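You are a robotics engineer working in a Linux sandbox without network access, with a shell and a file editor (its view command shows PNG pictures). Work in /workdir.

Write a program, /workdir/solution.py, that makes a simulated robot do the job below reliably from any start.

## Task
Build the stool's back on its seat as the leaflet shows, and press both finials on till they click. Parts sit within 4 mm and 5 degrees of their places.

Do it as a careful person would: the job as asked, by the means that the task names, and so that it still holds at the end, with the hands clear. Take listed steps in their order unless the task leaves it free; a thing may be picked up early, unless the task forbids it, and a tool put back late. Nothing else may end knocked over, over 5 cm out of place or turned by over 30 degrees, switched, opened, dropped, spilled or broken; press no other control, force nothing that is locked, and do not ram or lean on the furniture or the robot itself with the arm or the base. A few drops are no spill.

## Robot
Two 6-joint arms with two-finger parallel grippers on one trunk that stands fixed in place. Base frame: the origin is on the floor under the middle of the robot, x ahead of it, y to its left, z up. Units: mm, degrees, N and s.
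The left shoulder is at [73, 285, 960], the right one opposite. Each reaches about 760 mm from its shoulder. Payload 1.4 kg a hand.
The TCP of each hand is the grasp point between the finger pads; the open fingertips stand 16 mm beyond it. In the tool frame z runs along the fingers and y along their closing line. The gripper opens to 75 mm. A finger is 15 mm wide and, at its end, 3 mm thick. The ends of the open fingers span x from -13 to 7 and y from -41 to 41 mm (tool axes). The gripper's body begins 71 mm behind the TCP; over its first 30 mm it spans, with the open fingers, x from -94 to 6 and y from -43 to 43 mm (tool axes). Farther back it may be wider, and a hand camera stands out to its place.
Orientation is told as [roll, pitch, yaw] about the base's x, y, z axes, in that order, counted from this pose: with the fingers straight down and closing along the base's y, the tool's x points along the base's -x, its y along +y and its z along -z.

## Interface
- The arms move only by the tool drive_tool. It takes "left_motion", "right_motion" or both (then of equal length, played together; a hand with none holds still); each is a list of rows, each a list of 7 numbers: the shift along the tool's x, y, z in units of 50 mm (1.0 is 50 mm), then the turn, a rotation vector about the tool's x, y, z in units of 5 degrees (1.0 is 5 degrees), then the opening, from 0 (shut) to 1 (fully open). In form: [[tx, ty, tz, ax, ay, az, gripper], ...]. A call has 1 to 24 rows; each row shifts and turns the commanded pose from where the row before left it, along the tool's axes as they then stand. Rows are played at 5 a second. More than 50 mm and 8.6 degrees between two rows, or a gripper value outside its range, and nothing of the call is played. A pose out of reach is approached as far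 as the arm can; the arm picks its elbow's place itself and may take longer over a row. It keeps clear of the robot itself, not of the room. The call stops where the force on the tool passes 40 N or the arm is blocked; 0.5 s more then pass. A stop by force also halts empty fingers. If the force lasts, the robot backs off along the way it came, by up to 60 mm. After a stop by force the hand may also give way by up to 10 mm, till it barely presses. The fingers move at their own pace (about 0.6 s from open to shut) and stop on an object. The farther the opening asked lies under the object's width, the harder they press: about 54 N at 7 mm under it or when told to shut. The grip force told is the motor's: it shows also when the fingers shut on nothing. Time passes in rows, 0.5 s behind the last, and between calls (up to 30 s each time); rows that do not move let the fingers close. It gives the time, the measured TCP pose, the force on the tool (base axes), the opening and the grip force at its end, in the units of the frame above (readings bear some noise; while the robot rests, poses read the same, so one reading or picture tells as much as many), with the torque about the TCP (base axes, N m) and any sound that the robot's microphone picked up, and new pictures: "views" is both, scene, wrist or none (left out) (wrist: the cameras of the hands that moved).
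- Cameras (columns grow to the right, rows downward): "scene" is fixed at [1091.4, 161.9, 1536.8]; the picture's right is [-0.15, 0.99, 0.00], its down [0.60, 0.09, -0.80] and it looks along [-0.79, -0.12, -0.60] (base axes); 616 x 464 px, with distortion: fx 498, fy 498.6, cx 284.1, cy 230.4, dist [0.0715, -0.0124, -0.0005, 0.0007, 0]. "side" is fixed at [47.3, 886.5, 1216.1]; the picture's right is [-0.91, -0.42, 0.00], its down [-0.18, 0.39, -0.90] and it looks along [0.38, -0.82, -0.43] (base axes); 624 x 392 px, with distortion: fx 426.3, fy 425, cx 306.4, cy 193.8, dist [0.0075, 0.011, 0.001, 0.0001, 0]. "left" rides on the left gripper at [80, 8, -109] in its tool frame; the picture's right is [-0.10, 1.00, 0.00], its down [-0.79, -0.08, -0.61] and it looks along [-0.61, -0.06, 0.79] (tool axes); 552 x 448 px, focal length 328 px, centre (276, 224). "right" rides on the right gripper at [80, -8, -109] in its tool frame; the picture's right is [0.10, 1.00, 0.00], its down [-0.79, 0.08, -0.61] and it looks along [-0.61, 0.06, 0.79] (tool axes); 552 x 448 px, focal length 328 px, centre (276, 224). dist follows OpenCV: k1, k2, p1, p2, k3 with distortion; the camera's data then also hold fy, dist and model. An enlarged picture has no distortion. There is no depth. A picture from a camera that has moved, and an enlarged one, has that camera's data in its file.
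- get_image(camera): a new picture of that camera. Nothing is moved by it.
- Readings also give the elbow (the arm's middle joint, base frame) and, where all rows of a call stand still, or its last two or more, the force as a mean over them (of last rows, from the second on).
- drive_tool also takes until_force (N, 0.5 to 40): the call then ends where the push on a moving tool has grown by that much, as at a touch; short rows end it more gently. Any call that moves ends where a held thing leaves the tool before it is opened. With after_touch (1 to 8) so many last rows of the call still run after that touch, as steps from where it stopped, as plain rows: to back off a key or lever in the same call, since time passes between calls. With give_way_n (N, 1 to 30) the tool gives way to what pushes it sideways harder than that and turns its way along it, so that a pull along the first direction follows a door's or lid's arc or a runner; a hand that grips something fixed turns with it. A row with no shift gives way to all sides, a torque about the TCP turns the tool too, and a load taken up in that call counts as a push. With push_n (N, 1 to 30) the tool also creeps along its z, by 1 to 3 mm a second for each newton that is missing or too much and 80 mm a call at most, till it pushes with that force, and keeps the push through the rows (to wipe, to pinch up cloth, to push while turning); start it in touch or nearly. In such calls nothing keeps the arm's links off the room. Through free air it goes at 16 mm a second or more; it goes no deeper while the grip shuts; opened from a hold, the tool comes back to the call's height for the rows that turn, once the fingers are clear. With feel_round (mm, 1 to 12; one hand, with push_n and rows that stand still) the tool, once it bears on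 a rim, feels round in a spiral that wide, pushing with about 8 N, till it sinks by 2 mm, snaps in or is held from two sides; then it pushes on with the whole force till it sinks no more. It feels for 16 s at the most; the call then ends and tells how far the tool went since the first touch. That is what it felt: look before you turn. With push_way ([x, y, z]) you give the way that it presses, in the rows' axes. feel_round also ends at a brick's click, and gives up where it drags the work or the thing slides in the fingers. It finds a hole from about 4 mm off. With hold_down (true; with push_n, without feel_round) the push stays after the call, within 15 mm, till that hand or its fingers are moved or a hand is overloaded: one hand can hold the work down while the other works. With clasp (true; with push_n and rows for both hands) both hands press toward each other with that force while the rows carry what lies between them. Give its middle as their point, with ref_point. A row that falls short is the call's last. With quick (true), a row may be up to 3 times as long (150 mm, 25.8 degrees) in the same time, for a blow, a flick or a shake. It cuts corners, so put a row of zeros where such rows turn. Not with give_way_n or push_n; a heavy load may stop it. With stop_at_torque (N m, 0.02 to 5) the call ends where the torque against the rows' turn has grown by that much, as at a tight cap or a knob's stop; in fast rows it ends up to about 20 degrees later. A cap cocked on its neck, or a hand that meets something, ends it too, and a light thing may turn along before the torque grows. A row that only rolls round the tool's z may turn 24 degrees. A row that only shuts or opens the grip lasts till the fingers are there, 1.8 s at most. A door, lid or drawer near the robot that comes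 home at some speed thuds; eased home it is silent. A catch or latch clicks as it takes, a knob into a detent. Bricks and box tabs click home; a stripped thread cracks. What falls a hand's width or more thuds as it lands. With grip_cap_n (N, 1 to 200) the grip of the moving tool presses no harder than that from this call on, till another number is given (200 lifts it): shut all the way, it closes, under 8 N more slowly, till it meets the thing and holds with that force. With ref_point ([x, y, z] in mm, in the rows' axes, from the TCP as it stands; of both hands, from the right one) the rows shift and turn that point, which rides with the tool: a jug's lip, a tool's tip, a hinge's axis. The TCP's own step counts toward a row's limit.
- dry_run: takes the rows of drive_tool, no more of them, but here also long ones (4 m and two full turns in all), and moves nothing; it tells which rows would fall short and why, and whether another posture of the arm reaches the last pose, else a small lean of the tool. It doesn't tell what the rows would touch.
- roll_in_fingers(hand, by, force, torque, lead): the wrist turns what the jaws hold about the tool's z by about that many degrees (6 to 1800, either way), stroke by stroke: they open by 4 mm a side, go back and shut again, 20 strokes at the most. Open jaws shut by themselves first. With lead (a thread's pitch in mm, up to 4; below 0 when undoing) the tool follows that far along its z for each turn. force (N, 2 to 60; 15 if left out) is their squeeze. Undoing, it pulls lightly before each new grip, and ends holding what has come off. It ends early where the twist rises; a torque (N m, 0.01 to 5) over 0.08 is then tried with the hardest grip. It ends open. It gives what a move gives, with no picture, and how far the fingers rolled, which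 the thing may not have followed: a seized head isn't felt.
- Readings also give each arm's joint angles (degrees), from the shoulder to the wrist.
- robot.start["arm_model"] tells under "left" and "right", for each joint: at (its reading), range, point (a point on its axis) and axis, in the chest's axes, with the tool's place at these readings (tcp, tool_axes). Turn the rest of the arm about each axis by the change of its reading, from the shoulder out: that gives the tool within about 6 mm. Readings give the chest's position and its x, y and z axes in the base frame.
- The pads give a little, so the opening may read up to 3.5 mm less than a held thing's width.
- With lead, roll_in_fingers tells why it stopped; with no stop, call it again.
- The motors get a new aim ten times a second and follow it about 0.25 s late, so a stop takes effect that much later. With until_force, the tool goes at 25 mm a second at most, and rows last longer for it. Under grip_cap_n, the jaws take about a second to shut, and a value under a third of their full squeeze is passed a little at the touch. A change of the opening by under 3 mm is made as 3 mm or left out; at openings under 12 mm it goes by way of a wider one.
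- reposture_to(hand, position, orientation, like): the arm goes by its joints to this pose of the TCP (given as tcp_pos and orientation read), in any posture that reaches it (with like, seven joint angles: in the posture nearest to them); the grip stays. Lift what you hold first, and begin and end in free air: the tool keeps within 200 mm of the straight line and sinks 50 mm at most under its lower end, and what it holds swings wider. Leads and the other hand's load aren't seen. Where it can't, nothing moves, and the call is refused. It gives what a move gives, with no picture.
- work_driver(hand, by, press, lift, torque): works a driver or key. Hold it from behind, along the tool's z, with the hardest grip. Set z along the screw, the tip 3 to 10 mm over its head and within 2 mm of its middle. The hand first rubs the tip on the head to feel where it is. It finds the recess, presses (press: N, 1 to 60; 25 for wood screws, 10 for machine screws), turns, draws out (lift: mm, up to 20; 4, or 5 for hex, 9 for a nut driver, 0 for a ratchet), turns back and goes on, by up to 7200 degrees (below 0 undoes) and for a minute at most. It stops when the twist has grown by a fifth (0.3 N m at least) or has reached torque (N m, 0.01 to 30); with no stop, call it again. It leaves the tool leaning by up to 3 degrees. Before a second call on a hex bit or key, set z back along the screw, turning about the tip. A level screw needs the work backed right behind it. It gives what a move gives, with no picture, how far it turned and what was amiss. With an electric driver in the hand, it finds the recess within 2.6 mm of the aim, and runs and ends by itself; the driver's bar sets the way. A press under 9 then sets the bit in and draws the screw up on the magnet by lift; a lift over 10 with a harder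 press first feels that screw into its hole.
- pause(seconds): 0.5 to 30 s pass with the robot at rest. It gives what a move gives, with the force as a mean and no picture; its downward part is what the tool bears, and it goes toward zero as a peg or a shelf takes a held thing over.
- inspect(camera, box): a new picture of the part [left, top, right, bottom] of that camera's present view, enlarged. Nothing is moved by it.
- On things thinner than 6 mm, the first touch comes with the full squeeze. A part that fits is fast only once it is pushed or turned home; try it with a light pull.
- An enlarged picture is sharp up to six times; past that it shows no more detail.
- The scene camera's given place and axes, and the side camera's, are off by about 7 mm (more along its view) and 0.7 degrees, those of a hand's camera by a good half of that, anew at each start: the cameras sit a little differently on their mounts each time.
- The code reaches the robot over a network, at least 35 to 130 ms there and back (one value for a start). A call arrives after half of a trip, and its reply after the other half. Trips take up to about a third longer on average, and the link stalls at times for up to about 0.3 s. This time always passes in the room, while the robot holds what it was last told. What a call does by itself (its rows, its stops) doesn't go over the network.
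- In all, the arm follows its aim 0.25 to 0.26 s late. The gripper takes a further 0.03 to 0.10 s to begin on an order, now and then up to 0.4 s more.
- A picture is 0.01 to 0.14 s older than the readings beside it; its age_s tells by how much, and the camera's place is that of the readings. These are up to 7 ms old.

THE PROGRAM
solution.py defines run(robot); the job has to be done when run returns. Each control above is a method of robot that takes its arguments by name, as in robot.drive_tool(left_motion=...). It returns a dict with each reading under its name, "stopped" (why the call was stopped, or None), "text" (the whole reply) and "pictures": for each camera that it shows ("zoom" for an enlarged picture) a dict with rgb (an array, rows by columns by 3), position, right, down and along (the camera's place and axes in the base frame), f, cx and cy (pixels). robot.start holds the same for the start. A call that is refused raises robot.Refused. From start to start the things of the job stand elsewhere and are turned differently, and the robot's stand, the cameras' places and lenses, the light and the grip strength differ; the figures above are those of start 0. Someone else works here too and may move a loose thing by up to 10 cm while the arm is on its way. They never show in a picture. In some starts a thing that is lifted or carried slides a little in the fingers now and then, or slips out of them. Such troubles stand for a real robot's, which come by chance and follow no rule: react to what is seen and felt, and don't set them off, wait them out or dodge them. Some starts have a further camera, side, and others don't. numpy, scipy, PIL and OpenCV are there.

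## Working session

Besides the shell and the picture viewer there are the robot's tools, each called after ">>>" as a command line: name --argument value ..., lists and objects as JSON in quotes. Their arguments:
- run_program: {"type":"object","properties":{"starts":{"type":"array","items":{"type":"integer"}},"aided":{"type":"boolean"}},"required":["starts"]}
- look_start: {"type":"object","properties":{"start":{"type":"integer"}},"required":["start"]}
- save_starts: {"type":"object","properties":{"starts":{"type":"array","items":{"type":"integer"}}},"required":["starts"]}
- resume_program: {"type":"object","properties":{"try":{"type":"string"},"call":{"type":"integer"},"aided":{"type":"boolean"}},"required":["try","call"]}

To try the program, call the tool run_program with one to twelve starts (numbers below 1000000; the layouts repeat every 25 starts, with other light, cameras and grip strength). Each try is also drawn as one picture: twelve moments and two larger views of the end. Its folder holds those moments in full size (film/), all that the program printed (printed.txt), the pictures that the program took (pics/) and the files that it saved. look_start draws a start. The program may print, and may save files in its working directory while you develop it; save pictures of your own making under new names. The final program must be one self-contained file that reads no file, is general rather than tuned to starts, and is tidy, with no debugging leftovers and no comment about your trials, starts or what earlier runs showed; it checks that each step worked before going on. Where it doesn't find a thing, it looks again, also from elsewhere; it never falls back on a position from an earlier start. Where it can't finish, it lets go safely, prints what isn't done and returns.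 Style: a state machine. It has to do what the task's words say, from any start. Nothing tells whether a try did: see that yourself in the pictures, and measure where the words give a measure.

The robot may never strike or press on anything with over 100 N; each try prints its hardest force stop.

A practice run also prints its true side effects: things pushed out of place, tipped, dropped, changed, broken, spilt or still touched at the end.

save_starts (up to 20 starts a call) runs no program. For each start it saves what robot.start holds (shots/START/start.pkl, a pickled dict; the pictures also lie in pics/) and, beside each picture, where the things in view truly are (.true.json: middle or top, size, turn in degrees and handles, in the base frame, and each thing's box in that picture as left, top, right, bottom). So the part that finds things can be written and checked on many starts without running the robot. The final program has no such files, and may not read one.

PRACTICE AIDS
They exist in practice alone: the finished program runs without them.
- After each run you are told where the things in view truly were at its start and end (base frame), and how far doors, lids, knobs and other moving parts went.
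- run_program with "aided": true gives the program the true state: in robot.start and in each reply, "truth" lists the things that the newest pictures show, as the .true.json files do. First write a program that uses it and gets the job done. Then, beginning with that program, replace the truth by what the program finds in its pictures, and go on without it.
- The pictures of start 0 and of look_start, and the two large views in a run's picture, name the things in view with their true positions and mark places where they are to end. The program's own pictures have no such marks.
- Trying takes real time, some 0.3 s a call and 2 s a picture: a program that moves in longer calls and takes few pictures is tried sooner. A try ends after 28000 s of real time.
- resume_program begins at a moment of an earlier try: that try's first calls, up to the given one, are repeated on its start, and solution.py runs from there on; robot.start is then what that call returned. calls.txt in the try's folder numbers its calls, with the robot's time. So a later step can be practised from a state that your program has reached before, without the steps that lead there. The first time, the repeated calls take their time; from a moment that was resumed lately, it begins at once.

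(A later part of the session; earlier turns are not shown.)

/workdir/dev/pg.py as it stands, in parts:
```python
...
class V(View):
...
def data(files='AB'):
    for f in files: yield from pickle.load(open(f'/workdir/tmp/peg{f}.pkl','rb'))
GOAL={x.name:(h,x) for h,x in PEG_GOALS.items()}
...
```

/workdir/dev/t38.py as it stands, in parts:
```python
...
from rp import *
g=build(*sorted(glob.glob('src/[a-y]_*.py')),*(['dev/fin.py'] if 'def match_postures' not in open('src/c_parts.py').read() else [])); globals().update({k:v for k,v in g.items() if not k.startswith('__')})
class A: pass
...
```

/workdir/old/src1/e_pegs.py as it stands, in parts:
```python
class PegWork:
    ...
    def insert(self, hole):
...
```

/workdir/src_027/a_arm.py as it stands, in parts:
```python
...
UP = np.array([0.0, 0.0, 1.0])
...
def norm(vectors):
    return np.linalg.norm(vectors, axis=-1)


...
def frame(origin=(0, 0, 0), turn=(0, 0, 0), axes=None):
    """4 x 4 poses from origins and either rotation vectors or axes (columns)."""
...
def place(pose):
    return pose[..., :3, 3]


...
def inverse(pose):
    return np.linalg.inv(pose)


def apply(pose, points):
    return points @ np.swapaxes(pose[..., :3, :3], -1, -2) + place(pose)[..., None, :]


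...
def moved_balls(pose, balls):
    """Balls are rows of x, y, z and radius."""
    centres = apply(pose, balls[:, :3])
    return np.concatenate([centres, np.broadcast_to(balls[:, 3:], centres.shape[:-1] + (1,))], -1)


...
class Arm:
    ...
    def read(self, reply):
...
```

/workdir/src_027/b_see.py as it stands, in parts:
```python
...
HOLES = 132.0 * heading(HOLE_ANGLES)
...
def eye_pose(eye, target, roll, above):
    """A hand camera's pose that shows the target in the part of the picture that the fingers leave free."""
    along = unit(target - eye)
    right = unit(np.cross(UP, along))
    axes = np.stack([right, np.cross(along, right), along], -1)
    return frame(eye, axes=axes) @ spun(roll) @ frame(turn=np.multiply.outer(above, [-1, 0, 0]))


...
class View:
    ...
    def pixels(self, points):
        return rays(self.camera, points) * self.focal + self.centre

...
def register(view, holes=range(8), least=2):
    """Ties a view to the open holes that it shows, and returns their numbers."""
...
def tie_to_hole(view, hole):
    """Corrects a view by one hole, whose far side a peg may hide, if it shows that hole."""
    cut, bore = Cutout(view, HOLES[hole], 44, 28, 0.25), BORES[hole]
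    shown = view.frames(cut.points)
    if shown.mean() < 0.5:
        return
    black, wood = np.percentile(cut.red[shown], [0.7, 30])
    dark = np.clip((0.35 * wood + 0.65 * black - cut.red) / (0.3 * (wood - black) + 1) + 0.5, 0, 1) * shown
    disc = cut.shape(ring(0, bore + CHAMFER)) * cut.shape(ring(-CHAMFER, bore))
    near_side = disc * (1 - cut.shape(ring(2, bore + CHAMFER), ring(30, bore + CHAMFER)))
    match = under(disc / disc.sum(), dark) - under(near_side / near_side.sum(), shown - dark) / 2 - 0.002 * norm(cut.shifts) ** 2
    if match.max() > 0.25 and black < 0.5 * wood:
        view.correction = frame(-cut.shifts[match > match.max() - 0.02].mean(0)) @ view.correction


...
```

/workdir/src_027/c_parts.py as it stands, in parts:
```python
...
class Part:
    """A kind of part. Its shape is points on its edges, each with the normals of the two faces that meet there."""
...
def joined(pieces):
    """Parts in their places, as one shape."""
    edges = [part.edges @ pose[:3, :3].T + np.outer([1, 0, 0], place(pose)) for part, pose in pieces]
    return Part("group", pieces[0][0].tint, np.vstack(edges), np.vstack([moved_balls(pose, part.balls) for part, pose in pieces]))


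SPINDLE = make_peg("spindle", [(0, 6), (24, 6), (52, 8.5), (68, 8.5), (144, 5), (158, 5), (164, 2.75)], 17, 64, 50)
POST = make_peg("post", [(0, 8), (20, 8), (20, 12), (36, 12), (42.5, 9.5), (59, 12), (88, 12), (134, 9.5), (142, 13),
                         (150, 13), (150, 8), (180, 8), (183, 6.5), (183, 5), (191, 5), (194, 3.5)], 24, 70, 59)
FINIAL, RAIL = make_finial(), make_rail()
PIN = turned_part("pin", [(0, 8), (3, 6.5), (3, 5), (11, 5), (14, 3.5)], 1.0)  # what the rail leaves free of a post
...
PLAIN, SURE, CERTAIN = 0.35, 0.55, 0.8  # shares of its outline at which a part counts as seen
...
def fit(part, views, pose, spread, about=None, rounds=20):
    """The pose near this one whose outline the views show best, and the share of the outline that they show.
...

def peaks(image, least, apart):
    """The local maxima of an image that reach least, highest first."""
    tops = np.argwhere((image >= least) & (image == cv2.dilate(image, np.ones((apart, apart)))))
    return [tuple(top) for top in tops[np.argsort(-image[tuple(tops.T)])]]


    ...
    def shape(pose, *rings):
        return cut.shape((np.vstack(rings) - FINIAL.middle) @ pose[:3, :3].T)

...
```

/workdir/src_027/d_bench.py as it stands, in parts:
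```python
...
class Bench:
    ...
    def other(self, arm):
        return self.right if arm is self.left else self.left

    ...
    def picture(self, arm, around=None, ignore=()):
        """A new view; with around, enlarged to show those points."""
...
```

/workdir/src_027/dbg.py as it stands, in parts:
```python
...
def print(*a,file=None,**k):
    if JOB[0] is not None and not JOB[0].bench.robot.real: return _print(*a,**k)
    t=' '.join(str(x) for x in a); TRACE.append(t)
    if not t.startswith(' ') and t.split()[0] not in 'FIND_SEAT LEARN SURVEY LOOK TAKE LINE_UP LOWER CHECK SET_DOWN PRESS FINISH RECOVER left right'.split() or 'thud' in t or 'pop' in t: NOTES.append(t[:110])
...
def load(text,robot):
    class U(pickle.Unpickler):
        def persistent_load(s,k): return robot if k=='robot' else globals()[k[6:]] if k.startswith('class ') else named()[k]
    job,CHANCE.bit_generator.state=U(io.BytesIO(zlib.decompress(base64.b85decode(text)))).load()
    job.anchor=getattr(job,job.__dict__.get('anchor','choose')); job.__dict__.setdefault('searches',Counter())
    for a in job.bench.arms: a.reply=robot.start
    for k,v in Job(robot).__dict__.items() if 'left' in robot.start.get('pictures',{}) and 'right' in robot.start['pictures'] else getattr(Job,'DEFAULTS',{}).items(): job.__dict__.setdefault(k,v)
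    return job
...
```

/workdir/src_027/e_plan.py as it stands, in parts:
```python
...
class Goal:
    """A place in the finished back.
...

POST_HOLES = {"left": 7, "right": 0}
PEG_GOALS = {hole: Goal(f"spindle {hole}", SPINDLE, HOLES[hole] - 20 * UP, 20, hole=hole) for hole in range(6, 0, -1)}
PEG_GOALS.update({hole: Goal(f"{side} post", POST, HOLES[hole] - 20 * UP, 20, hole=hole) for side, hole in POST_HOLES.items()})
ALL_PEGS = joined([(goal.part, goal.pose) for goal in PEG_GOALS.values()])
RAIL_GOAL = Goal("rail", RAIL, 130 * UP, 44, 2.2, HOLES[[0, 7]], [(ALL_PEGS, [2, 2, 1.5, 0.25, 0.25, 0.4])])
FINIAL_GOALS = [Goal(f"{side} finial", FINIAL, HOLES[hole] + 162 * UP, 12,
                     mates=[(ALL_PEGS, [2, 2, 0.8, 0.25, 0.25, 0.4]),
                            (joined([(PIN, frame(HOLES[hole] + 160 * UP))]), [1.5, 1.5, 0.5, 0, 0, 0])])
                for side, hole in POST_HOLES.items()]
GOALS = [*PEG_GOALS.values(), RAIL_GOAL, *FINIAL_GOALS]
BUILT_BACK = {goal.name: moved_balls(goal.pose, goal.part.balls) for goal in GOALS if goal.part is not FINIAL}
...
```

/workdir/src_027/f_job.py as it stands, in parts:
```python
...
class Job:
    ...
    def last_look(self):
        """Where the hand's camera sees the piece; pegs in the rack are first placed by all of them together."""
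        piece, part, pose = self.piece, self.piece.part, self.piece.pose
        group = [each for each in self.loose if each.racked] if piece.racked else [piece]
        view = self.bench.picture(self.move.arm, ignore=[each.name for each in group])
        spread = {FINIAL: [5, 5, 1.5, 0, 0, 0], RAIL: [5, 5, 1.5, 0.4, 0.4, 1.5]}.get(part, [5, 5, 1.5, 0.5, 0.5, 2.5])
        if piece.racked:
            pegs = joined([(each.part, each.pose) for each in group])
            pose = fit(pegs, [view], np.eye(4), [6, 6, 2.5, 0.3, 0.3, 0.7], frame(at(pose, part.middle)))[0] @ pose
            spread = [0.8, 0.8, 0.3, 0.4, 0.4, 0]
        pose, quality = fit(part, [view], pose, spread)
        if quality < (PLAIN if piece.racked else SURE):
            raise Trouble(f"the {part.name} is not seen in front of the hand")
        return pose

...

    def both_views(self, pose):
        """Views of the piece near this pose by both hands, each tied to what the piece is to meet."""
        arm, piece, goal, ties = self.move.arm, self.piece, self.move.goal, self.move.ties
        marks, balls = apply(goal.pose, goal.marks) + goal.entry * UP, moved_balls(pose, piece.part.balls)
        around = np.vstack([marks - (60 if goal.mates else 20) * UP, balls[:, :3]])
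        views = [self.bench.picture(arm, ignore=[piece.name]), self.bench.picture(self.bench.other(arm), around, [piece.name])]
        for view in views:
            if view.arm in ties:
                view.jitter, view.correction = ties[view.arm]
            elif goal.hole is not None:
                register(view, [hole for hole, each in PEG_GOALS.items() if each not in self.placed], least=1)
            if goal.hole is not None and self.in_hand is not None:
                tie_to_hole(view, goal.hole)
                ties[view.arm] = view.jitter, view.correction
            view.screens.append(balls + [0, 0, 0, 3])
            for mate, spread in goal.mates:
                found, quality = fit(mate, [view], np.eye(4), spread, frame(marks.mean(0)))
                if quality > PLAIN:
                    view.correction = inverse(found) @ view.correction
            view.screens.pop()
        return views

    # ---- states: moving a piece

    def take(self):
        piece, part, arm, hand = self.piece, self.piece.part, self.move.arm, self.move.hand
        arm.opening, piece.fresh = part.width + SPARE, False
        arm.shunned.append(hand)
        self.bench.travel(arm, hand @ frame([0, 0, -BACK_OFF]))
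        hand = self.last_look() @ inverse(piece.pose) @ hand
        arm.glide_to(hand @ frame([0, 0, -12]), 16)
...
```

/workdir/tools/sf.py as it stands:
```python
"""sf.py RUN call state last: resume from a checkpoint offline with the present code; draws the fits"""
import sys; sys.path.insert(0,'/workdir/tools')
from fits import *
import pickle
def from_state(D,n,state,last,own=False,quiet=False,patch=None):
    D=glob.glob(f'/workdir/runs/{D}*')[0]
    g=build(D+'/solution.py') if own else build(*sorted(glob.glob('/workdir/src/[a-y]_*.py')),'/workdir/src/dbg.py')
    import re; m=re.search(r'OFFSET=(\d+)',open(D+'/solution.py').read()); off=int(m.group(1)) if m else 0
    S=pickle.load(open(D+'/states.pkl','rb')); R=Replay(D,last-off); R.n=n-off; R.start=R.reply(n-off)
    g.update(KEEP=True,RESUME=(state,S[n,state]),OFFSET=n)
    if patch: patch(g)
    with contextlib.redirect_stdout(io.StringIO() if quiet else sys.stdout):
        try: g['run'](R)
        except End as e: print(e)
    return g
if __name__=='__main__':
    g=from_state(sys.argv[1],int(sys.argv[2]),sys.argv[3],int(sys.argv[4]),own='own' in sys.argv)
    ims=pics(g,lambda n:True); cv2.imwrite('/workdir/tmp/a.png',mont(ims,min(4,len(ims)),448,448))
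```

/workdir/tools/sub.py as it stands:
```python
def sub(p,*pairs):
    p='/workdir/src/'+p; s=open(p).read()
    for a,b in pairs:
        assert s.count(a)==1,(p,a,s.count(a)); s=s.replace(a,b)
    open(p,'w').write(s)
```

```bash
cd /workdir; cat > tools/low.py <<'EOF'
"""low.py prefix part: true offsets at each LOWER"""
import sys,glob,pickle,re,numpy as np
np.set_printoptions(precision=1,suppress=True,linewidth=200)
H=132*np.array([[np.cos(a),np.sin(a)] for a in np.radians((np.arange(8)-3.5)*19.571)])
for D in sorted(sum((glob.glob(f'runs/{p}*') for p in sys.argv[2:]),[])):
    T=open(D+'/trace.txt').read().split('\n'); L=pickle.load(open(D+'/log.pkl','rb'))
    for i,l in enumerate(T):
        if not l.startswith('LOWER'): continue
        f=T[i-1].split()
        if f[1]!=sys.argv[1]: continue
        n=int(l.split()[1][1:]); p=np.array(re.findall(r'\[(.*?)\]',T[i-1])[0].split(),float); h=np.argmin(np.linalg.norm(H-p[:2],axis=1))
        tr=L[n]['reply']['truth']+L[n-1]['reply']['truth']
        off='?'
        if f[1]=='finial':
            F=[np.array(t['centre']) for t in tr if 'finial' in t['name'] and t['centre'][2]>955]; P=[np.array(t['centre']) for t in tr if 'post' in t['name']]
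            if F and P: off=min((F[0]-q for q in P),key=np.linalg.norm)-[0,0,104]
        print(D[5:].ljust(13),n,f[3],h,'seen',p-[*H[h],0],'true',off,T[i+1][16:60].split('turn')[0],'MISS'*('does not go' in T[i+2]), 'TWICE'*('sink' in T[i+2]))
EOF
python tools/low.py finial 026 027
```

```text
026_start10   404 lr 7 seen [  0.    1.2 177.7] true [ 0.  2. 15.]  [-1.7 -0.2  0.7]   
026_start10   455 rl 0 seen [ -0.7   0.2 179.7] true [ 0.  1. 17.]  [0.4 0.2 0.9]   
026_start12   386 lr 7 seen [ -0.6   1.  177.6] true [ 0.  1. 15.]  [-0.3 -0.3  1.6]   
026_start12   486 rl 0 seen [ -0.6  -1.  177.8] true [-1. -1. 16.]  [-0.4 -0.9  0.6]   
026_start17   401 lr 7 seen [  0.    0.6 178.4] true [ 0.  1. 16.]  [ 1.1  0.5 -0.1]   
026_start17   457 lr 0 seen [ -0.1   1.  178.5] true [ 0.  1. 15.]  [ 2.2 -0.9  1.2]   
026_start22   504 lr 7 seen [  0.7  -0.5 180.3] true [ 1.  0. 18.]  [0.7 0.3 1.8]   
026_start22   560 rl 0 seen [  0.4  -0.7 179.7] true [ 1. -1. 17.]  [ 0.5 -0.3  2.2]   
026_start23   360 lr 7 seen [ -0.5  -0.2 178.3] true [ 0.  1. 15.]  [ 2.6 -0.2  1. ]   
026_start23   416 rl 0 seen [ -0.1   0.3 179.6] true [ 0.  0. 17.]  [0.8 0.6 1. ]   
026_start24   368 rl 0 seen [  0.6  -0.1 180.5] true [ 1. -1. 18.]  [-0.8 -1.1  0.2]   
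026_start24   428 lr 7 seen [  0.4  -0.1 179.7] true [ 0. -1. 17.]  [0.6 1.1 1. ]   
026_start36   363 lr 7 seen [  0.6  -0.5 178.3] true [ 1.  0. 15.]  [ 0.5 -0.2  1.3]   
026_start36   441 rl 0 seen [ -0.2   0.3 179.6] true [ 0.  0. 17.]  [0.2 0.4 0.1]   
026_start43   351 lr 7 seen [  0.5  -0.9 179.5] true [ 0.  0. 17.]  [-0.7 -0.5  0.9]   
026_start43   409 rl 0 seen [ -0.3  -0.9 176.8] true [-1. -2. 14.]  [0.9 0.2 1.1]   
026_start44   356 lr 7 seen [ -0.3   0.1 179.2] true [ 0.  1. 17.]  [-0.5  0.2  1.1]   
026_start44   412 rl 0 seen [  0.5  -0.4 179.4] true [ 2. -1. 17.]  [1.2 0.5 0.9]   
027_start125  401 rl 0 seen [ -0.6  -0.1 180.3] true [-1.  0. 18.]  [0.5 0.9 0.8]   
027_start125  464 lr 7 seen [  0.5  -0.2 180.2] true [ 1.  0. 17.]  [ 0.1 -0.5  2.6]   
027_start126  421 rl 0 seen [  0.6  -1.1 178.6] true [ 0. -1. 17.]  [3.9 0.7 9.7]  MISS 
027_start126  437 rl 0 seen [  0.7  -0.9 177.6] true [ 1.  0. 15.]  [ 1.5 -0.8  1. ]   
027_start126  488 lr 7 seen [  0.    0.3 180.2] true [ 0.  1. 17.]  [-0.   0.   0.6]   
027_start127  382 lr 7 seen [  0.4  -0.4 178.6] true [ 0.  0. 16.]  [ 0.8 -0.6  0.7]   
027_start127  434 rl 0 seen [  0.2   0.4 179.1] true [ 0.  0. 16.]  [1.9 1.5 0.7]   
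027_start128  367 rl 0 seen [ -0.4  -0.1 179.4] true [ 0.  0. 17.]  [ 1.7 -0.6  0.6]   
027_start128  428 lr 7 seen [ -0.4   0.7 178.9] true [ 0.  1. 17.]  [ 0.4 -0.1  1.2]   
027_start129  365 lr 7 seen [  0.3  -0.3 179.5] true [ 1.  0. 16.]  [ 0.8 -0.3  2.4]   
027_start129  425 rl 0 seen [ -0.1  -1.  177.6] true [ 0. -1. 15.]  [-0.4 -0.3  1.1]   
027_start130  392 lr 7 seen [  0.7   0.8 180.2] true [ 0.  2. 17.]  [0.  1.  1.3]   
027_start130  454 rl 0 seen [  0.1   0.1 180.7] true [ 0.  0. 18.]  [0.3 0.4 0.6]   
027_start14   391 lr 7 seen [ -0.2   0.3 179.5] true [ 0.  1. 17.]  [-0.3  0.   1.5]   
027_start14   451 rl 0 seen [ -0.1   0.3 181.5] true [ 0.  0. 19.]  [0.5 0.2 1.6]   
027_start15   430 rl 0 seen [ -0.9   1.1 180.2] true [-1.  2. 18.]  [1.2 0.3 1.2]   
027_start15   491 lr 7 seen [  1.2   0.3 179.2] true [ 1.  1. 16.]  [0.2 1.  0.3]   
027_start16   404 lr 7 seen [  0.    0.6 177.7] true [ 0.  1. 15.]  [1.5 0.1 0.9]   
027_start16   552 rl 0 seen [ -0.5  -0.4 178.8] true [ 0. -1. 17.]  [-0.5 -0.5  1.2]   
027_start21   374 rl 0 seen [ -1.3   0.5 178.9] true [-1.  1. 16.]  [ 1.8  0.9 10.4]  MISS 
027_start21   392 rl 0 seen [  0.1  -0.1 177.9] true [ 0.  1. 16.]  [5.1 0.9 9.5]  MISS 
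027_start21   410 rl 0 seen [  0.9  -0.4 182.9] true [ 2.  0. 21.]  [0.5 0.3 0.7]   
027_start21   492 lr 7 seen [  0.1   0.7 177.5] true [ 0.  1. 15.]  [-0.3  1.2  0.2]   
027_start8    396 rl 0 seen [  0.4  -0.3 179.5] true [ 0. -1. 17.]  [0.7 1.4 0.6]   
027_start8    518 lr 7 seen [  0.1   0.8 178.5] true [ 0.  1. 16.]  [-1.1  1.1  1.7]   
027_start9    368 lr 7 seen [  0.2  -0.2 180.1] true [ 1.  1. 17.]  [ 5.2 -0.4 10.5]  MISS 
027_start9    382 lr 7 seen [  0.8  -0.5 177.5] true [ 1.  0. 15.]  [ 1.1 -0.3 -0. ]   
027_start9    440 rl 0 seen [  0.9   0.8 179. ] true [ 1.  1. 16.]  [-0.1 -0.2  0.3]   
```

```bash
cd /workdir; rm -f tmp/a.png; python tools/sf.py 027_start16 243 line_up 266 2>&1 | tail -3; grep -h "^   fit \(post\|spindle\)" -A1 runs/027_start*/trace.txt | head -0; for d in runs/027_start*; do grep -A2 ^CHECK $d/trace.txt | grep "fit post" | sed 's/.*\] moved/moved/' ; done
```

```text
RECOVER #266 t=546 

end of log
moved [1.5 1.2 0.6] lean 0.3@-171 yaw -45.0 q 0.78
moved [0.7 0.1 0.6] lean 0.1@-169 yaw 22.5 q 0.80
moved [0.2 0.1 1.2] lean 0.4@-106 yaw 7.5 q 0.72
moved [ 1.6 -0.8 -0.1] lean 0.3@72 yaw 22.5 q 0.83
moved [0.6 0.6 0.1] lean 0.3@-151 yaw -30.0 q 0.83
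moved [ 2.9  0.2 -0.2] lean 0.3@85 yaw 45.0 q 0.79
moved [ 0.1 -0.4  1.1] lean 0.5@-96 yaw 7.5 q 0.67
moved [ 0.4  0.2 -0.3] lean 0.4@172 yaw 22.5 q 0.79
moved [0.3 0.2 0.2] lean 0.3@-152 yaw -22.5 q 0.82
moved [ 0.9 -0.2 -0.1] lean 0.6@164 yaw 30.0 q 0.81
moved [ 2.4  0.6 -0.5] lean 0.3@-155 yaw -52.5 q 0.76
moved [0.3 1.3 0.5] lean 0.4@100 yaw 22.5 q 0.81
moved [ 0.6 -0.  -0.1] lean 0.4@-104 yaw -15.0 q 0.73
moved [0.3 0.9 1. ] lean 0.1@140 yaw 22.5 q 0.72
moved [ 1.9 -0.2  1. ] lean 1.7@-22 yaw 0.0 q 0.57
moved [-1.5  2.8 -0.3] lean 0.3@134 yaw 15.0 q 0.72
moved [ 0.1 -0.3  6.3] lean 0.6@-125 yaw -0.0 q 0.53
moved [-0.3  0.6  1.6] lean 0.4@-166 yaw 22.5 q 0.77
moved [ 1.  -1.6  0.6] lean 0.4@-159 yaw 7.5 q 0.65
moved [ 1.5 -0.3  0.4] lean 0.1@-84 yaw 22.5 q 0.75
moved [-0.2  0.5  0.5] lean 0.3@-132 yaw 7.5 q 0.62
moved [0.9 0.3 0.2] lean 0.8@117 yaw 22.5 q 0.76
moved [0.9 0.5 0.4] lean 0.3@-158 yaw -37.5 q 0.80
moved [0.2 0.8 0.7] lean 0.5@146 yaw 37.5 q 0.81
```

View /workdir/tmp/a.png

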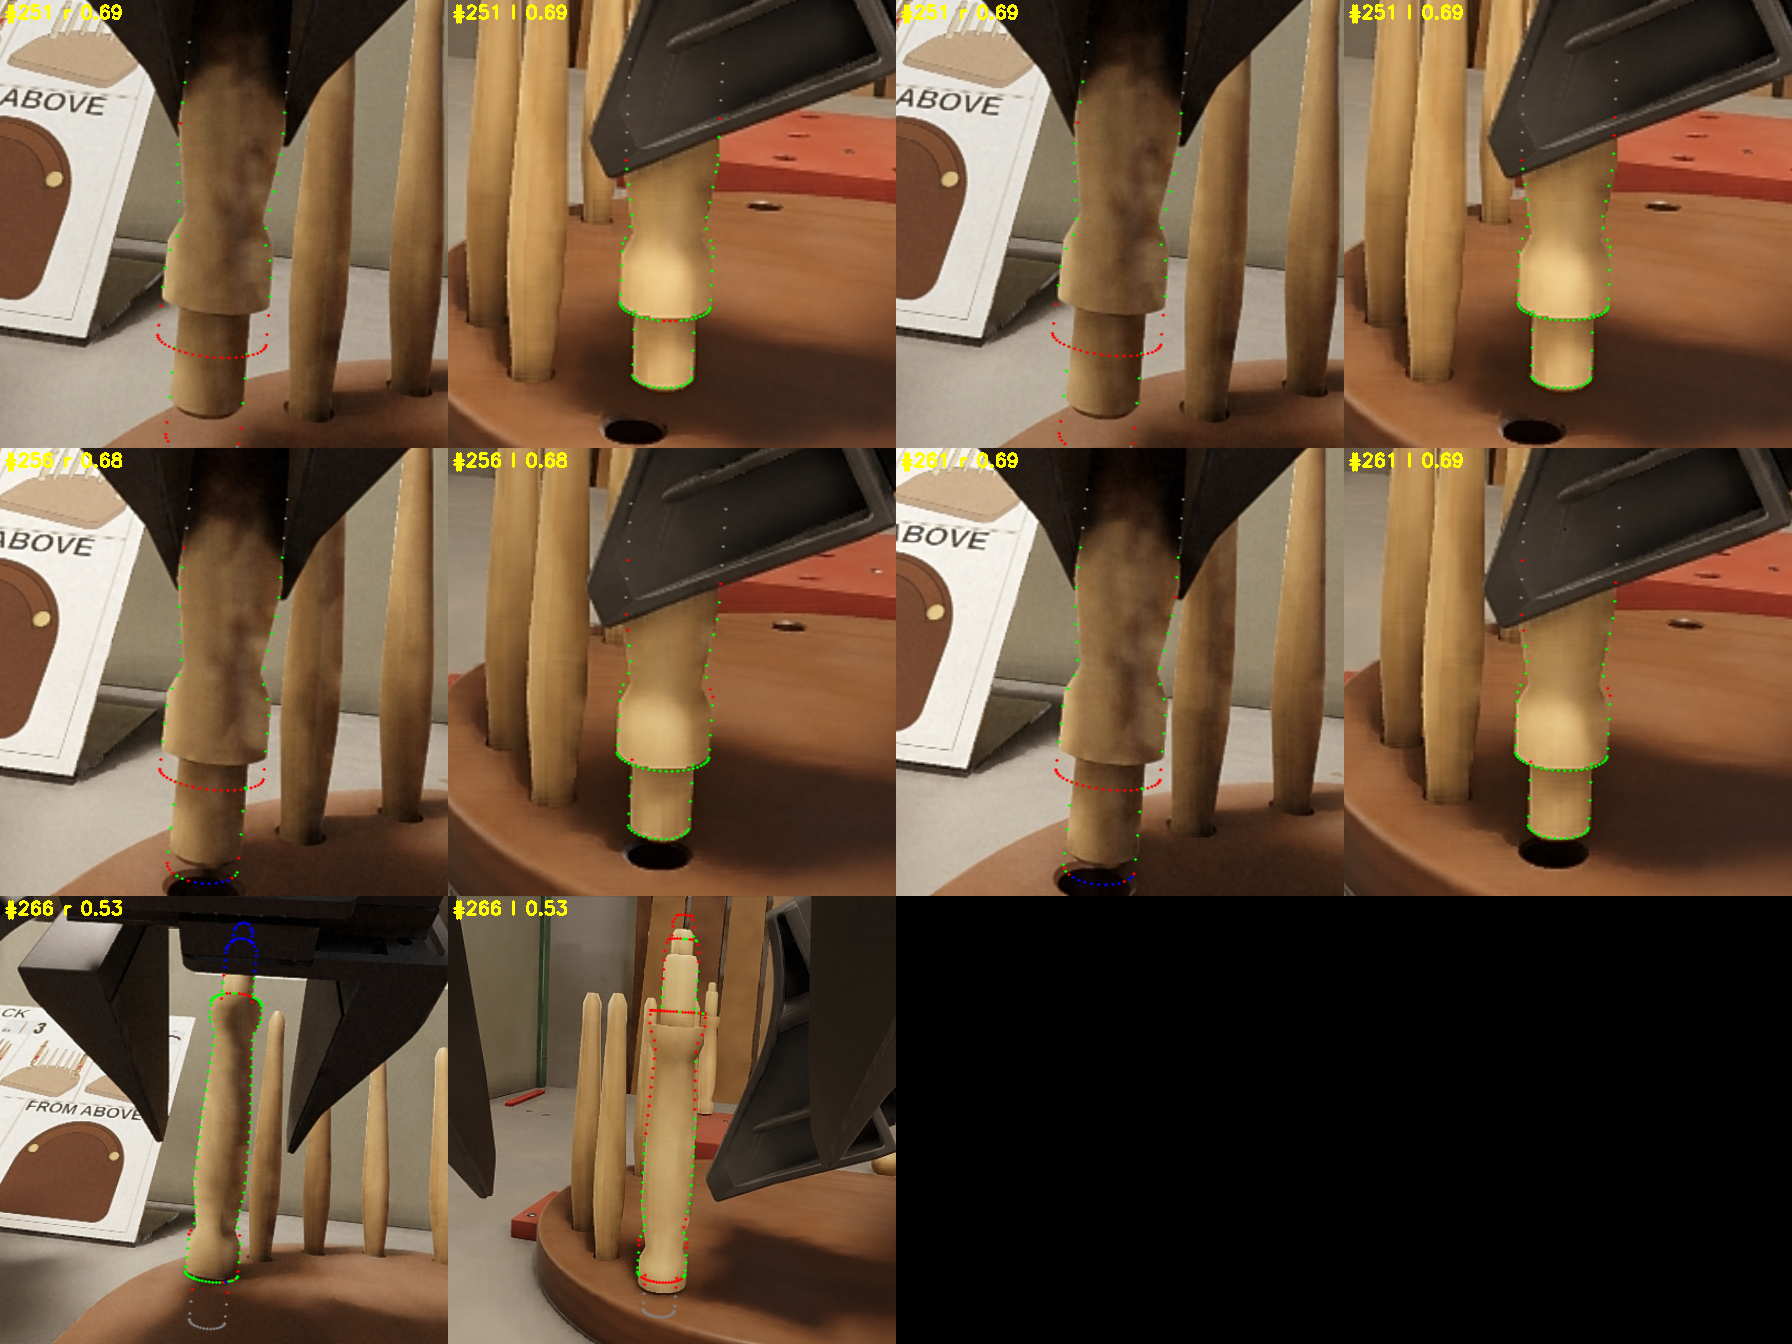

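```bash
cd /workdir; cat >> src/dbg.py <<'EOF'
_tie=tie_to_hole
def tie_to_hole(view,hole):
    c=view.correction; px=view.pixels(HOLES[[hole]])[0]; _tie(view,hole); print('   tie',view.arm.name[0],'px',px.round(),'by',place(view.correction)-place(c),'total',place(view.correction))
EOF
python tools/sf.py 027_start16 243 line_up 266 2>&1 | grep "tie\|fit"; python tools/sf.py 027_start15 122 line_up 138 2>&1 | grep "tie\|fit"; grep -n "LINE_UP" runs/027_start15/trace.txt | sed -n 8,9p
```

```text
   tie r px [296. -28.] by [0. 0. 0.] total [0. 0. 0.]
   tie l px [285.  63.] by [-0.2  0.4 -0.9] total [-0.2  0.4 -0.9]
   fit post #251 rl [ 41.7 122.3  15.3] moved [-2.3 -1.3 -7.7] lean 0.8@17 yaw 1.0 q 0.69
   fit post #251 rl [ 41.4 122.7  15.5] moved [-0.8 -1.8 -7.6] lean 1.8@-10 yaw 1.0 q 0.69
   tie r px [289.  -5.] by [0. 0. 0.] total [0. 0. 0.]
   tie l px [285.  69.] by [0.2 0.1 0. ] total [ 0.   0.5 -0.9]
   fit post #256 rl [ 48.2 124.8   7.9] moved [0.4 1.9 2.2] lean 0.4@-146 yaw 0.2 q 0.68
   tie r px [295.  -1.] by [0. 0. 0.] total [0. 0. 0.]
   tie l px [284.  70.] by [-0.4 -0.1  0.1] total [-0.4  0.3 -0.8]
   fit post #261 rl [ 47.5 122.4   6.6] moved [0.1 0.1 0.1] lean 0.8@13 yaw -0.1 q 0.69
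   fit post #266 rl [ 49.  123.3 -13.7] moved [ 0.1 -0.3  6.3] lean 0.6@-125 yaw -0.0 q 0.53
   tie r px [279.   6.] by [0.1 0.1 0.2] total [0.1 0.1 0.2]
   tie l px [283.  74.] by [-0.4  0.2 -0.8] total [-0.4  0.2 -0.8]
   fit spindle #128 rl [129.6  17.   23.3] moved [ 1.5 -0.9  1.1] lean 1.2@75 yaw 66.9 q 0.91
   fit spindle #128 rl [129.7  16.8  23.4] moved [ 1.2 -0.6  1.2] lean 1.5@89 yaw 66.9 q 0.92
   tie r px [270.  49.] by [ 1.  -0.2  0.3] total [ 1.1 -0.1  0.6]
   tie l px [277.  80.] by [0.2 0.9 0.2] total [-0.1  1.1 -0.5]
   fit spindle #133 rl [129.5  21.3   3.1] moved [-0.9 -1.1 -2.2] lean 0.5@-68 yaw 67.3 q 0.92
   tie r px [274.  38.] by [-0.2 -0.1 -0.3] total [ 0.9 -0.2  0.3]
   tie l px [275.  79.] by [-0.2  0.3 -0.4] total [-0.3  1.4 -1. ]
   fit spindle #138 rl [130.5  22.4   6. ] moved [ 0.1 -0.1 -0.1] lean 0.4@-115 yaw 67.6 q 0.90
109:LINE_UP #241 t=509 
127:LINE_UP #275 t=590 
```

```bash
cd /workdir; cat > tmp/ed.py <<'EOF'
from sub import sub
s=open('/workdir/src/e_plan.py').read()
a=s.index('POST_HOLES = '); b=s.index('RAIL_GOAL = ')
sub('e_plan.py',(s[a:b],'''def peg_goals():
    """The spindles from left to right, then the posts; those before a peg are its mates."""
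    goals = []
    for hole in (6, 5, 4, 3, 2, 1, *POST_HOLES.values()):
        name, part = {7: ("left post", POST), 0: ("right post", POST)}.get(hole, (f"spindle {hole}", SPINDLE))
        mates = [(joined(goals), [3, 3, 3, 0.2, 0.2, 0.25])] if goals else []
        goals.append(Goal(name, part, HOLES[hole] - 20 * UP, 20, mates=mates, hole=hole))
    return goals


POST_HOLES = {"left": 7, "right": 0}
PEG_GOALS = peg_goals()
ALL_PEGS = joined(PEG_GOALS)
'''),
('joined([(PIN, frame(HOLES[hole] + 160 * UP))])','joined([Goal("pin", PIN, HOLES[hole] + 160 * UP, 0)])'),
('*PEG_GOALS.values(), RAIL','*PEG_GOALS, RAIL'))
sub('c_parts.py',('''    edges = [part.edges @ pose[:3, :3].T + np.outer([1, 0, 0], place(pose)) for part, pose in pieces]
    return Part("group", pieces[0][0].tint, np.vstack(edges), np.vstack([moved_balls(pose, part.balls) for part, pose in pieces]))''',
'''    edges = [each.part.edges @ each.pose[:3, :3].T + np.outer([1, 0, 0], place(each.pose)) for each in pieces]
    return Part("group", "pale", np.vstack(edges), np.vstack([moved_balls(each.pose, each.part.balls) for each in pieces]))'''),
('"""Parts in their places, as one shape."""','"""Pegs in their places, as one shape."""'))
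s=open('/workdir/src/f_job.py').read()
a=s.index('    def both_views'); b=s.index('    # ---- states: moving')
sub('f_job.py',(s[a:b],'''    def both_views(self, pose):
        """Views of the piece near this pose by both hands, each tied to what the piece is to meet."""
        arm, piece, goal, ties = self.move.arm, self.piece, self.move.goal, self.move.ties
        marks, balls = apply(goal.pose, goal.marks) + goal.entry * UP, moved_balls(pose, piece.part.balls)
        around = np.vstack([marks - (60 if goal.hole is None else 20) * UP, balls[:, :3]])
        views = [self.bench.picture(arm, ignore=[piece.name]), self.bench.picture(self.bench.other(arm), around, [piece.name])]
        for view in views:
            if view.arm in ties:
                view.jitter, view.correction = ties[view.arm]
            elif not register(view, [each.hole for each in PEG_GOALS if each not in self.placed], least=1):
                tie_to_mates(view, goal.mates, frame(marks.mean(0)), balls)
            if goal.hole is not None and self.in_hand is not None:
                tie_to_hole(view, goal.hole)
                ties[view.arm] = view.jitter, view.correction
        return views

'''),
('''            pegs = joined([(each.part, each.pose) for each in group])
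            pose = fit(pegs, [view]''','''            pose = fit(joined(group), [view]'''),
('for goal in PEG_GOALS.values()]','for goal in PEG_GOALS]'))
sub('c_parts.py',('''def peaks(image''','''def tie_to_mates(view, mates, about, screen):
    """Corrects a view by the shapes that stand in place, one after the other; the balls screen hide some of them."""
    view.screens.append(screen + [0, 0, 0, 3])
    for mate, spread in mates:
        found, quality = fit(mate, [view], np.eye(4), spread, about)
        if quality > PLAIN:
            view.correction = inverse(found) @ view.correction
    view.screens.pop()


def peaks(image'''))
EOF
PYTHONPATH=tools python tmp/ed.py; sed -i 's/^GOAL=.*/GOAL={x.name:(x.hole,x) for x in PEG_GOALS}/' dev/pg.py
python tools/sf.py 027_start16 243 line_up 266 2>&1 | grep "tie\|fit"
cat > dev/t55.py <<'EOF'
import sys; sys.path.insert(0,'/workdir/dev')
from pg import *
R={}
for i,d in enumerate(data()):
    if d['state']!='line_up' or i%2: continue
    h,goal=GOAL[d['goal']]; part=goal.part; hover=place(d['pose'])[2]<12
    x=d['views'][0]
    if x['reg'] or not hover: continue
    v=V(x); tie_to_mates(v,goal.mates,frame(HOLES[h]),moved_balls(d['pose'],part.balls)); c=v.correction; tie_to_hole(v,h); s=place(v.correction)-place(c); ax=eye_pose(place(v.camera),HOLES[h],0,0)[:3,:3]
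    w=V(x); tie_to_hole(w,h)
    R.setdefault(h,[]).append(np.r_[(s@ax)[:2],(place(w.correction)@ax)[:2]])
for k,v in sorted(R.items()):
    v=np.array(v); ok=(norm(v[:,:2])>0)&(norm(v[:,2:])>0)
    if ok.any(): print(k,len(v),(norm(v[:,:2])>0).sum(),(norm(v[:,2:])>0).sum(),'mean',v[ok].mean(0),'rms',np.sqrt((v[ok]**2).mean(0)),'max',abs(v[ok]).max(0))
EOF
python dev/t55.py
```

```text
   fit group #251 r [-1.8 -3.6  2.7] moved [-2.  -4.3  3. ] lean 0.3@-128 yaw -0.2 q 0.91
   tie r px [286. -22.] by [0. 0. 0.] total [ 1.8  3.6 -2.7]
   tie l px [285.  63.] by [-0.2  0.4 -0.9] total [-0.2  0.4 -0.9]
   fit post #251 rl [ 40.7 126.1  20.8] moved [-1.9  2.3 -2.3] lean 1.6@3 yaw 1.0 q 0.67
   fit post #251 rl [ 40.3 126.2  19.4] moved [ 9.3  3.1 -4.7] lean 8.3@3 yaw 1.0 q 0.61
   tie r px [278.   1.] by [0. 0. 0.] total [ 1.8  3.6 -2.7]
   tie l px [285.  69.] by [0.2 0.1 0. ] total [ 0.   0.5 -0.9]
   fit post #256 rl [ 46.7 128.6   9.8] moved [ 1.2  2.3 -1.2] lean 1.1@-6 yaw 0.2 q 0.84
   tie r px [284.   6.] by [-0.2 -3.1 -0.5] total [ 1.6  0.5 -3.2]
   tie l px [284.  70.] by [-0.4 -0.1  0.1] total [-0.4  0.3 -0.8]
   fit post #261 rl [ 47.  122.9   7.6] moved [ 1.3 -2.  -0.9] lean 2.6@21 yaw -0.1 q 0.85
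   tie r px [286.  58.] by [0. 0. 0.] total [ 1.6  0.5 -3.2]
   tie l px [287.  79.] by [0. 0. 0.] total [-0.4  0.3 -0.8]
   fit post #266 rl [  4.1 124.2  -3.1] moved [-0.6  1.  -5.4] lean 2.4@-1 yaw -0.1 q 0.20
   fit post #266 rl [ 48.2 124.4 -18.6] moved [ 39.5   0.3 -20.8] lean 0.6@-79 yaw -0.1 q 0.72
0 22 18 18 mean [0.8 0.2 1.  0.6] rms [1.1 0.8 1.4 1.2] max [1.9 1.6 3.3 2.4]
1 6 6 6 mean [ 1.  -0.2  1.2  0.9] rms [1.1 0.7 1.3 1.2] max [1.6 1.4 1.8 2.5]
2 5 5 5 mean [1.  0.1 0.2 1.2] rms [1.  0.3 1.2 1.5] max [1.4 0.5 1.7 2.4]
7 13 12 12 mean [-0.  -0.9  1.2 -1.8] rms [0.2 1.8 1.4 2.1] max [0.4 2.5 2.1 3.1]
```

```bash
cd /workdir; cat > tmp/ed.py <<'EOF'
from sub import sub
s=open('/workdir/src/e_plan.py').read()
a=s.index('def peg_goals'); b=s.index('ALL_PEGS = ')
sub('e_plan.py',(s[a:b],'''POST_HOLES = {"left": 7, "right": 0}
PEG_GOALS = [Goal(f"spindle {hole}", SPINDLE, HOLES[hole] - 20 * UP, 20, hole=hole) for hole in range(6, 0, -1)]
PEG_GOALS += [Goal(f"{side} post", POST, HOLES[hole] - 20 * UP, 20, hole=hole) for side, hole in POST_HOLES.items()]
'''))
sub('f_job.py',('''            elif not register(view, [each.hole for each in PEG_GOALS if each not in self.placed], least=1):
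                tie_to_mates(view, goal.mates, frame(marks.mean(0)), balls)
''','''            elif goal.mates:
                tie_to_mates(view, goal.mates, frame(marks.mean(0)), balls)
            else:
                register(view, [each.hole for each in PEG_GOALS if each not in self.placed], least=1)
'''),('(60 if goal.hole is None else 20)','(60 if goal.mates else 20)'))
EOF
PYTHONPATH=tools python tmp/ed.py
cat > dev/t56.py <<'EOF'
import sys; sys.path.insert(0,'/workdir/tools')
from sf import *
for D in sorted(glob.glob('/workdir/runs/027*')):
    T=open(D+'/trace.txt').read().split('\n'); out=[]
    for i,l in enumerate(T):
        if l.startswith('LINE_UP') and 'post' in T[i+1]:
            n=int(l.split()[1][1:]); e=int(next(x for x in T[i:] if x.startswith('LOWER')).split()[1][1:])
            f=io.StringIO()
            with contextlib.redirect_stdout(f): from_state(D.split('/')[-1],n,'line_up',e)
            t=[x for x in f.getvalue().split('\n') if 'tie r' in x]
            print(D[-8:],n,t[-1][10:] if t else f.getvalue()[-200:],flush=True)
EOF
python dev/t56.py
```

```text
start125 228 x [284.  80.] by [-0.1  0.2  0.1] total [-0.7  0.6 -0.3]
start125 257 x [288.  25.] by [ 0.2 -0.2  0.4] total [ 0.2 -0.1  0.4]
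start126 284 x [303.  11.] by [-0.3  0.8 -0.3] total [-0.9 -0.6 -2.2]
start126 315 x [301.  13.] by [0. 0. 0.] total [0.  0.6 0.7]
start127 235 x [274.  73.] by [ 0.1 -0.   0.1] total [-0.4  0.  -0.6]
start127 262 x [297.  21.] by [-0.7  0.2 -0.8] total [ 1.1 -1.2 -0.5]
start128 228 x [293.  14.] by [-0.9 -0.6 -2.2] total [-0.9 -0.6 -2.2]
start128 254 x [293.  31.] by [ 0.4 -0.9 -0.1] total [-0.3  0.3 -0.5]
start129 227 x [272.  68.] by [-0.1  0.1  0.1] total [-0.5 -0.1 -0.8]
start129 257 x [295.   8.] by [-0.6  0.4 -0.6] total [0.3 0.2 0.9]
start130 268 x [268.  70.] by [-0.1 -0.2 -0.2] total [-0.7  0.  -1. ]
start130 296 x [296.  15.] by [-0.5  0.5 -0.5] total [-0.6  1.4  0. ]
_start14 254 x [277.  68.] by [-0.4  0.3  0.1] total [-0.9 -0.  -1. ]
_start14 278 x [289.  24.] by [0.3 0.9 1.9] total [0.3 0.9 1.9]
_start15 241 x [280.  16.] by [-0.1  0.6 -0.1] total [-0.7 -0.7 -2.2]
_start15 275 x [278.   7.] by [-0.4  1.  -0.3] total [-1.2  3.4 -0.5]
_start16 243 x [295.  -1.] by [0. 0. 0.] total [0. 0. 0.]
_start16 284 x [294.  16.] by [-0.1  1.2  1.1] total [-0.1  1.2  1.1]
_start21 218 x [303.  10.] by [-0.  -0.8 -0.5] total [-0.8 -1.4 -2.3]
_start21 250 x [307.  19.] by [ 1.  -0.5  1.6] total [ 1.  -0.5  1.6]
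7_start8 233 x [301.  34.] by [0. 0. 0.] total [0. 0. 0.]
7_start8 257 x [300.  14.] by [ 0.4 -0.6  0.3] total [0.6 0.6 1.8]
7_start9 243 x [271.  71.] by [-0.   0.1  0.1] total [-0.7  0.4 -0.6]
7_start9 271 x [291.  38.] by [-0.1 -0.7 -1.4] total [0.4 0.3 1.7]
```

```bash
cd /workdir; grep -B4 -A12 "LINE_UP #228" runs/027_start125/trace.txt | cut -c1-150; rm -f tmp/a.png; python tools/sf.py 027_start125 228 line_up 246 2>&1 | grep "tie"
```

```text
TAKE #218 t=440 left post no. 2 at [ 121.5 -253.5   76.2] cost 7 tilt 61 head -30 -> left post
   fit group #223 l [5.  0.6 2.3] moved [3.1 0.9 6.4] lean 0.7@100 yaw -0.3 q 0.88
   fit post #223 l [ 124.8 -253.4  -17.5] moved [ 0.  0. -0.] lean 0.5@76 yaw -0.3 q 0.83
   approach left 2 miss [-0.4  0.5 -0.1] bias [ 0.   0.3 -0.5  0.2  0.2  0.1]
LINE_UP #228 t=465 
   fit post #234 lr [ 44.8 127.6  22.8] moved [-1.  -0.1  0.2] lean 2.2@-29 yaw -44.0 q 0.84
   fit post #234 lr [ 44.7 127.7  22.8] moved [-1.  -0.5  0.2] lean 2.3@-35 yaw -44.0 q 0.83
   approach left 3 miss [-1.1  1.4 -1. ] bias [ 0.2 -0.1 -0.  -1.1 -0.   0.3]
   fit post #239 lr [ 49.4 125.    5.5] moved [1.7 0.4 0.5] lean 0.4@-86 yaw -45.0 q 0.89
   approach left 2 miss [ 0.4 -0.3 -0.8] bias [ 0.4 -0.5  0.  -1.   0.3  0.4]
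   fit post #243 lr [ 49.3 123.1   5.3] moved [0.1 0.8 0.1] lean 0.4@126 yaw -45.3 q 0.85
LOWER #243 t=497 
   sink: tcp off [0.6 1.3 0.1] turn [0.1 0.2 0.2] F [-0.5  0.9  4.1] w 24.1
CHECK #244 t=501 
   release: off [0.7 1.3 0.1] lean 0.3@-16 yaw -44.8 F [-0.5  0.9  4.1] w 24.1
   fit post #248 lr [ 50.5 124.1 -19.4] moved [1.5 1.2 0.6] lean 0.3@-171 yaw -45.0 q 0.78
TAKE #248 t=505 right post no. 1 at [ 122.  -393.9   76.2] cost 5 tilt 61 head 15 -> right post
   tie l px [262. -35.] by [0. 0. 0.] total [0. 0. 0.]
   tie r px [283.  70.] by [-0.4  0.3 -0.4] total [-0.4  0.3 -0.4]
   tie l px [265.  11.] by [0.9 0.7 0.1] total [0.9 0.7 0.1]
   tie r px [283.  77.] by [-0.1  0.1 -0.1] total [-0.6  0.3 -0.5]
   tie l px [266.   9.] by [ 0.4  0.3 -0. ] total [1.2 1.1 0.1]
   tie r px [284.  80.] by [-0.1  0.2  0.1] total [-0.7  0.6 -0.3]
```

View /workdir/tmp/a.png

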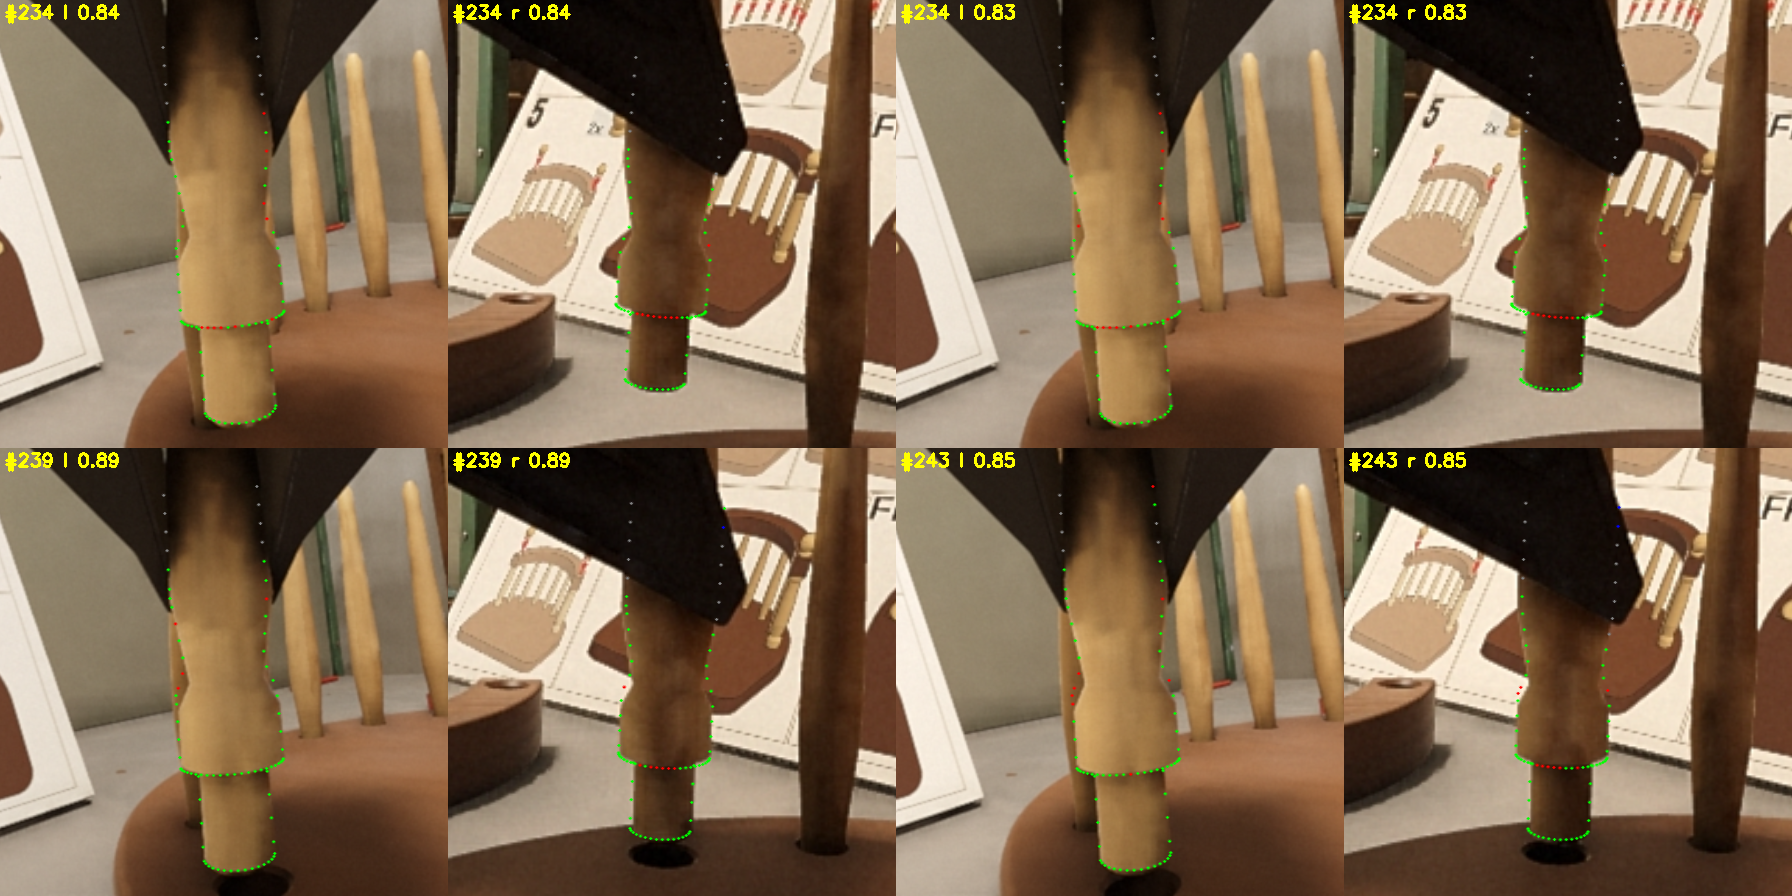

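```bash
cd /workdir; sed -i 's/    if shown.mean() < 0.5:/    if shown.mean() < 0.33:/' src/b_see.py; sed -i 's/(194, 3.5)\], 24, 70, 59)/(194, 3.5)], 24, 68, 59)/' src/c_parts.py; python tools/sf.py 027_start16 243 line_up 266 2>&1 | grep "tie\|fit"; rm -f tmp/a.png; grep -A9 "LINE_UP #233" runs/027_start8/trace.txt | grep LOWER; python tools/sf.py 027_start8 233 line_up 246 2>&1 | grep "tie\|fit"
```

```text
   tie r px [296. -28.] by [0. 0. 0.] total [0. 0. 0.]
   tie l px [285.  63.] by [-0.2  0.4 -0.9] total [-0.2  0.4 -0.9]
   fit post #251 rl [ 41.7 122.3  15.3] moved [-2.3 -1.3 -7.7] lean 0.8@17 yaw 1.0 q 0.69
   fit post #251 rl [ 41.4 122.7  15.5] moved [-0.8 -1.8 -7.6] lean 1.8@-10 yaw 1.0 q 0.69
   tie r px [289.  -5.] by [-1.4 -0.3 -3. ] total [-1.4 -0.3 -3. ]
   tie l px [285.  69.] by [0.2 0.1 0. ] total [ 0.   0.5 -0.9]
   fit post #256 rl [ 47.8 124.5   8.6] moved [2.7 2.5 2.9] lean 1.2@12 yaw 0.2 q 0.86
   tie r px [295.  10.] by [-0.1  0.1 -0.1] total [-1.5 -0.3 -3.1]
   tie l px [284.  70.] by [-0.4 -0.1  0.1] total [-0.4  0.3 -0.8]
   fit post #261 rl [ 47.1 122.1   6.4] moved [ 0.3 -0.3 -0.8] lean 2.4@11 yaw -0.1 q 0.81
   tie r px [287.  58.] by [0. 0. 0.] total [-1.5 -0.3 -3.1]
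   tie l px [287.  79.] by [0. 0. 0.] total [-0.4  0.3 -0.8]
   fit post #266 rl [  5.1 117.2  -3. ] moved [-1.  -4.4 -4.1] lean 1.7@0 yaw -0.1 q 0.31
   fit post #266 rl [ 48.3 122.9 -19.2] moved [ 39.4   1.2 -20.2] lean 0.1@-27 yaw -0.1 q 0.77
LOWER #245 t=494 
   tie r px [312. -25.] by [0. 0. 0.] total [0. 0. 0.]
   tie l px [293.  60.] by [-0.2  0.5 -1. ] total [-0.2  0.5 -1. ]
   fit post #241 rl [ 47.1 118.8  26.4] moved [1.3 0.  2.1] lean 1.1@59 yaw 7.6 q 0.62
   fit post #241 rl [ 47.7 119.2  25.8] moved [5.7 0.1 1.3] lean 2.8@16 yaw 7.6 q 0.61
   tie r px [301.  34.] by [0. 0. 0.] total [0. 0. 0.]
   tie l px [291.  69.] by [0. 0. 0.] total [-0.2  0.5 -1. ]
   fit post #245 rl [ 48.3 121.9   4.7] moved [ 1.5 -0.3 -0.5] lean 0.8@22 yaw 7.6 q 0.62
   fit post #245 rl [ 47.9 121.7   4.5] moved [ 2.7  0.1 -0.7] lean 1.9@22 yaw 7.6 q 0.63
```

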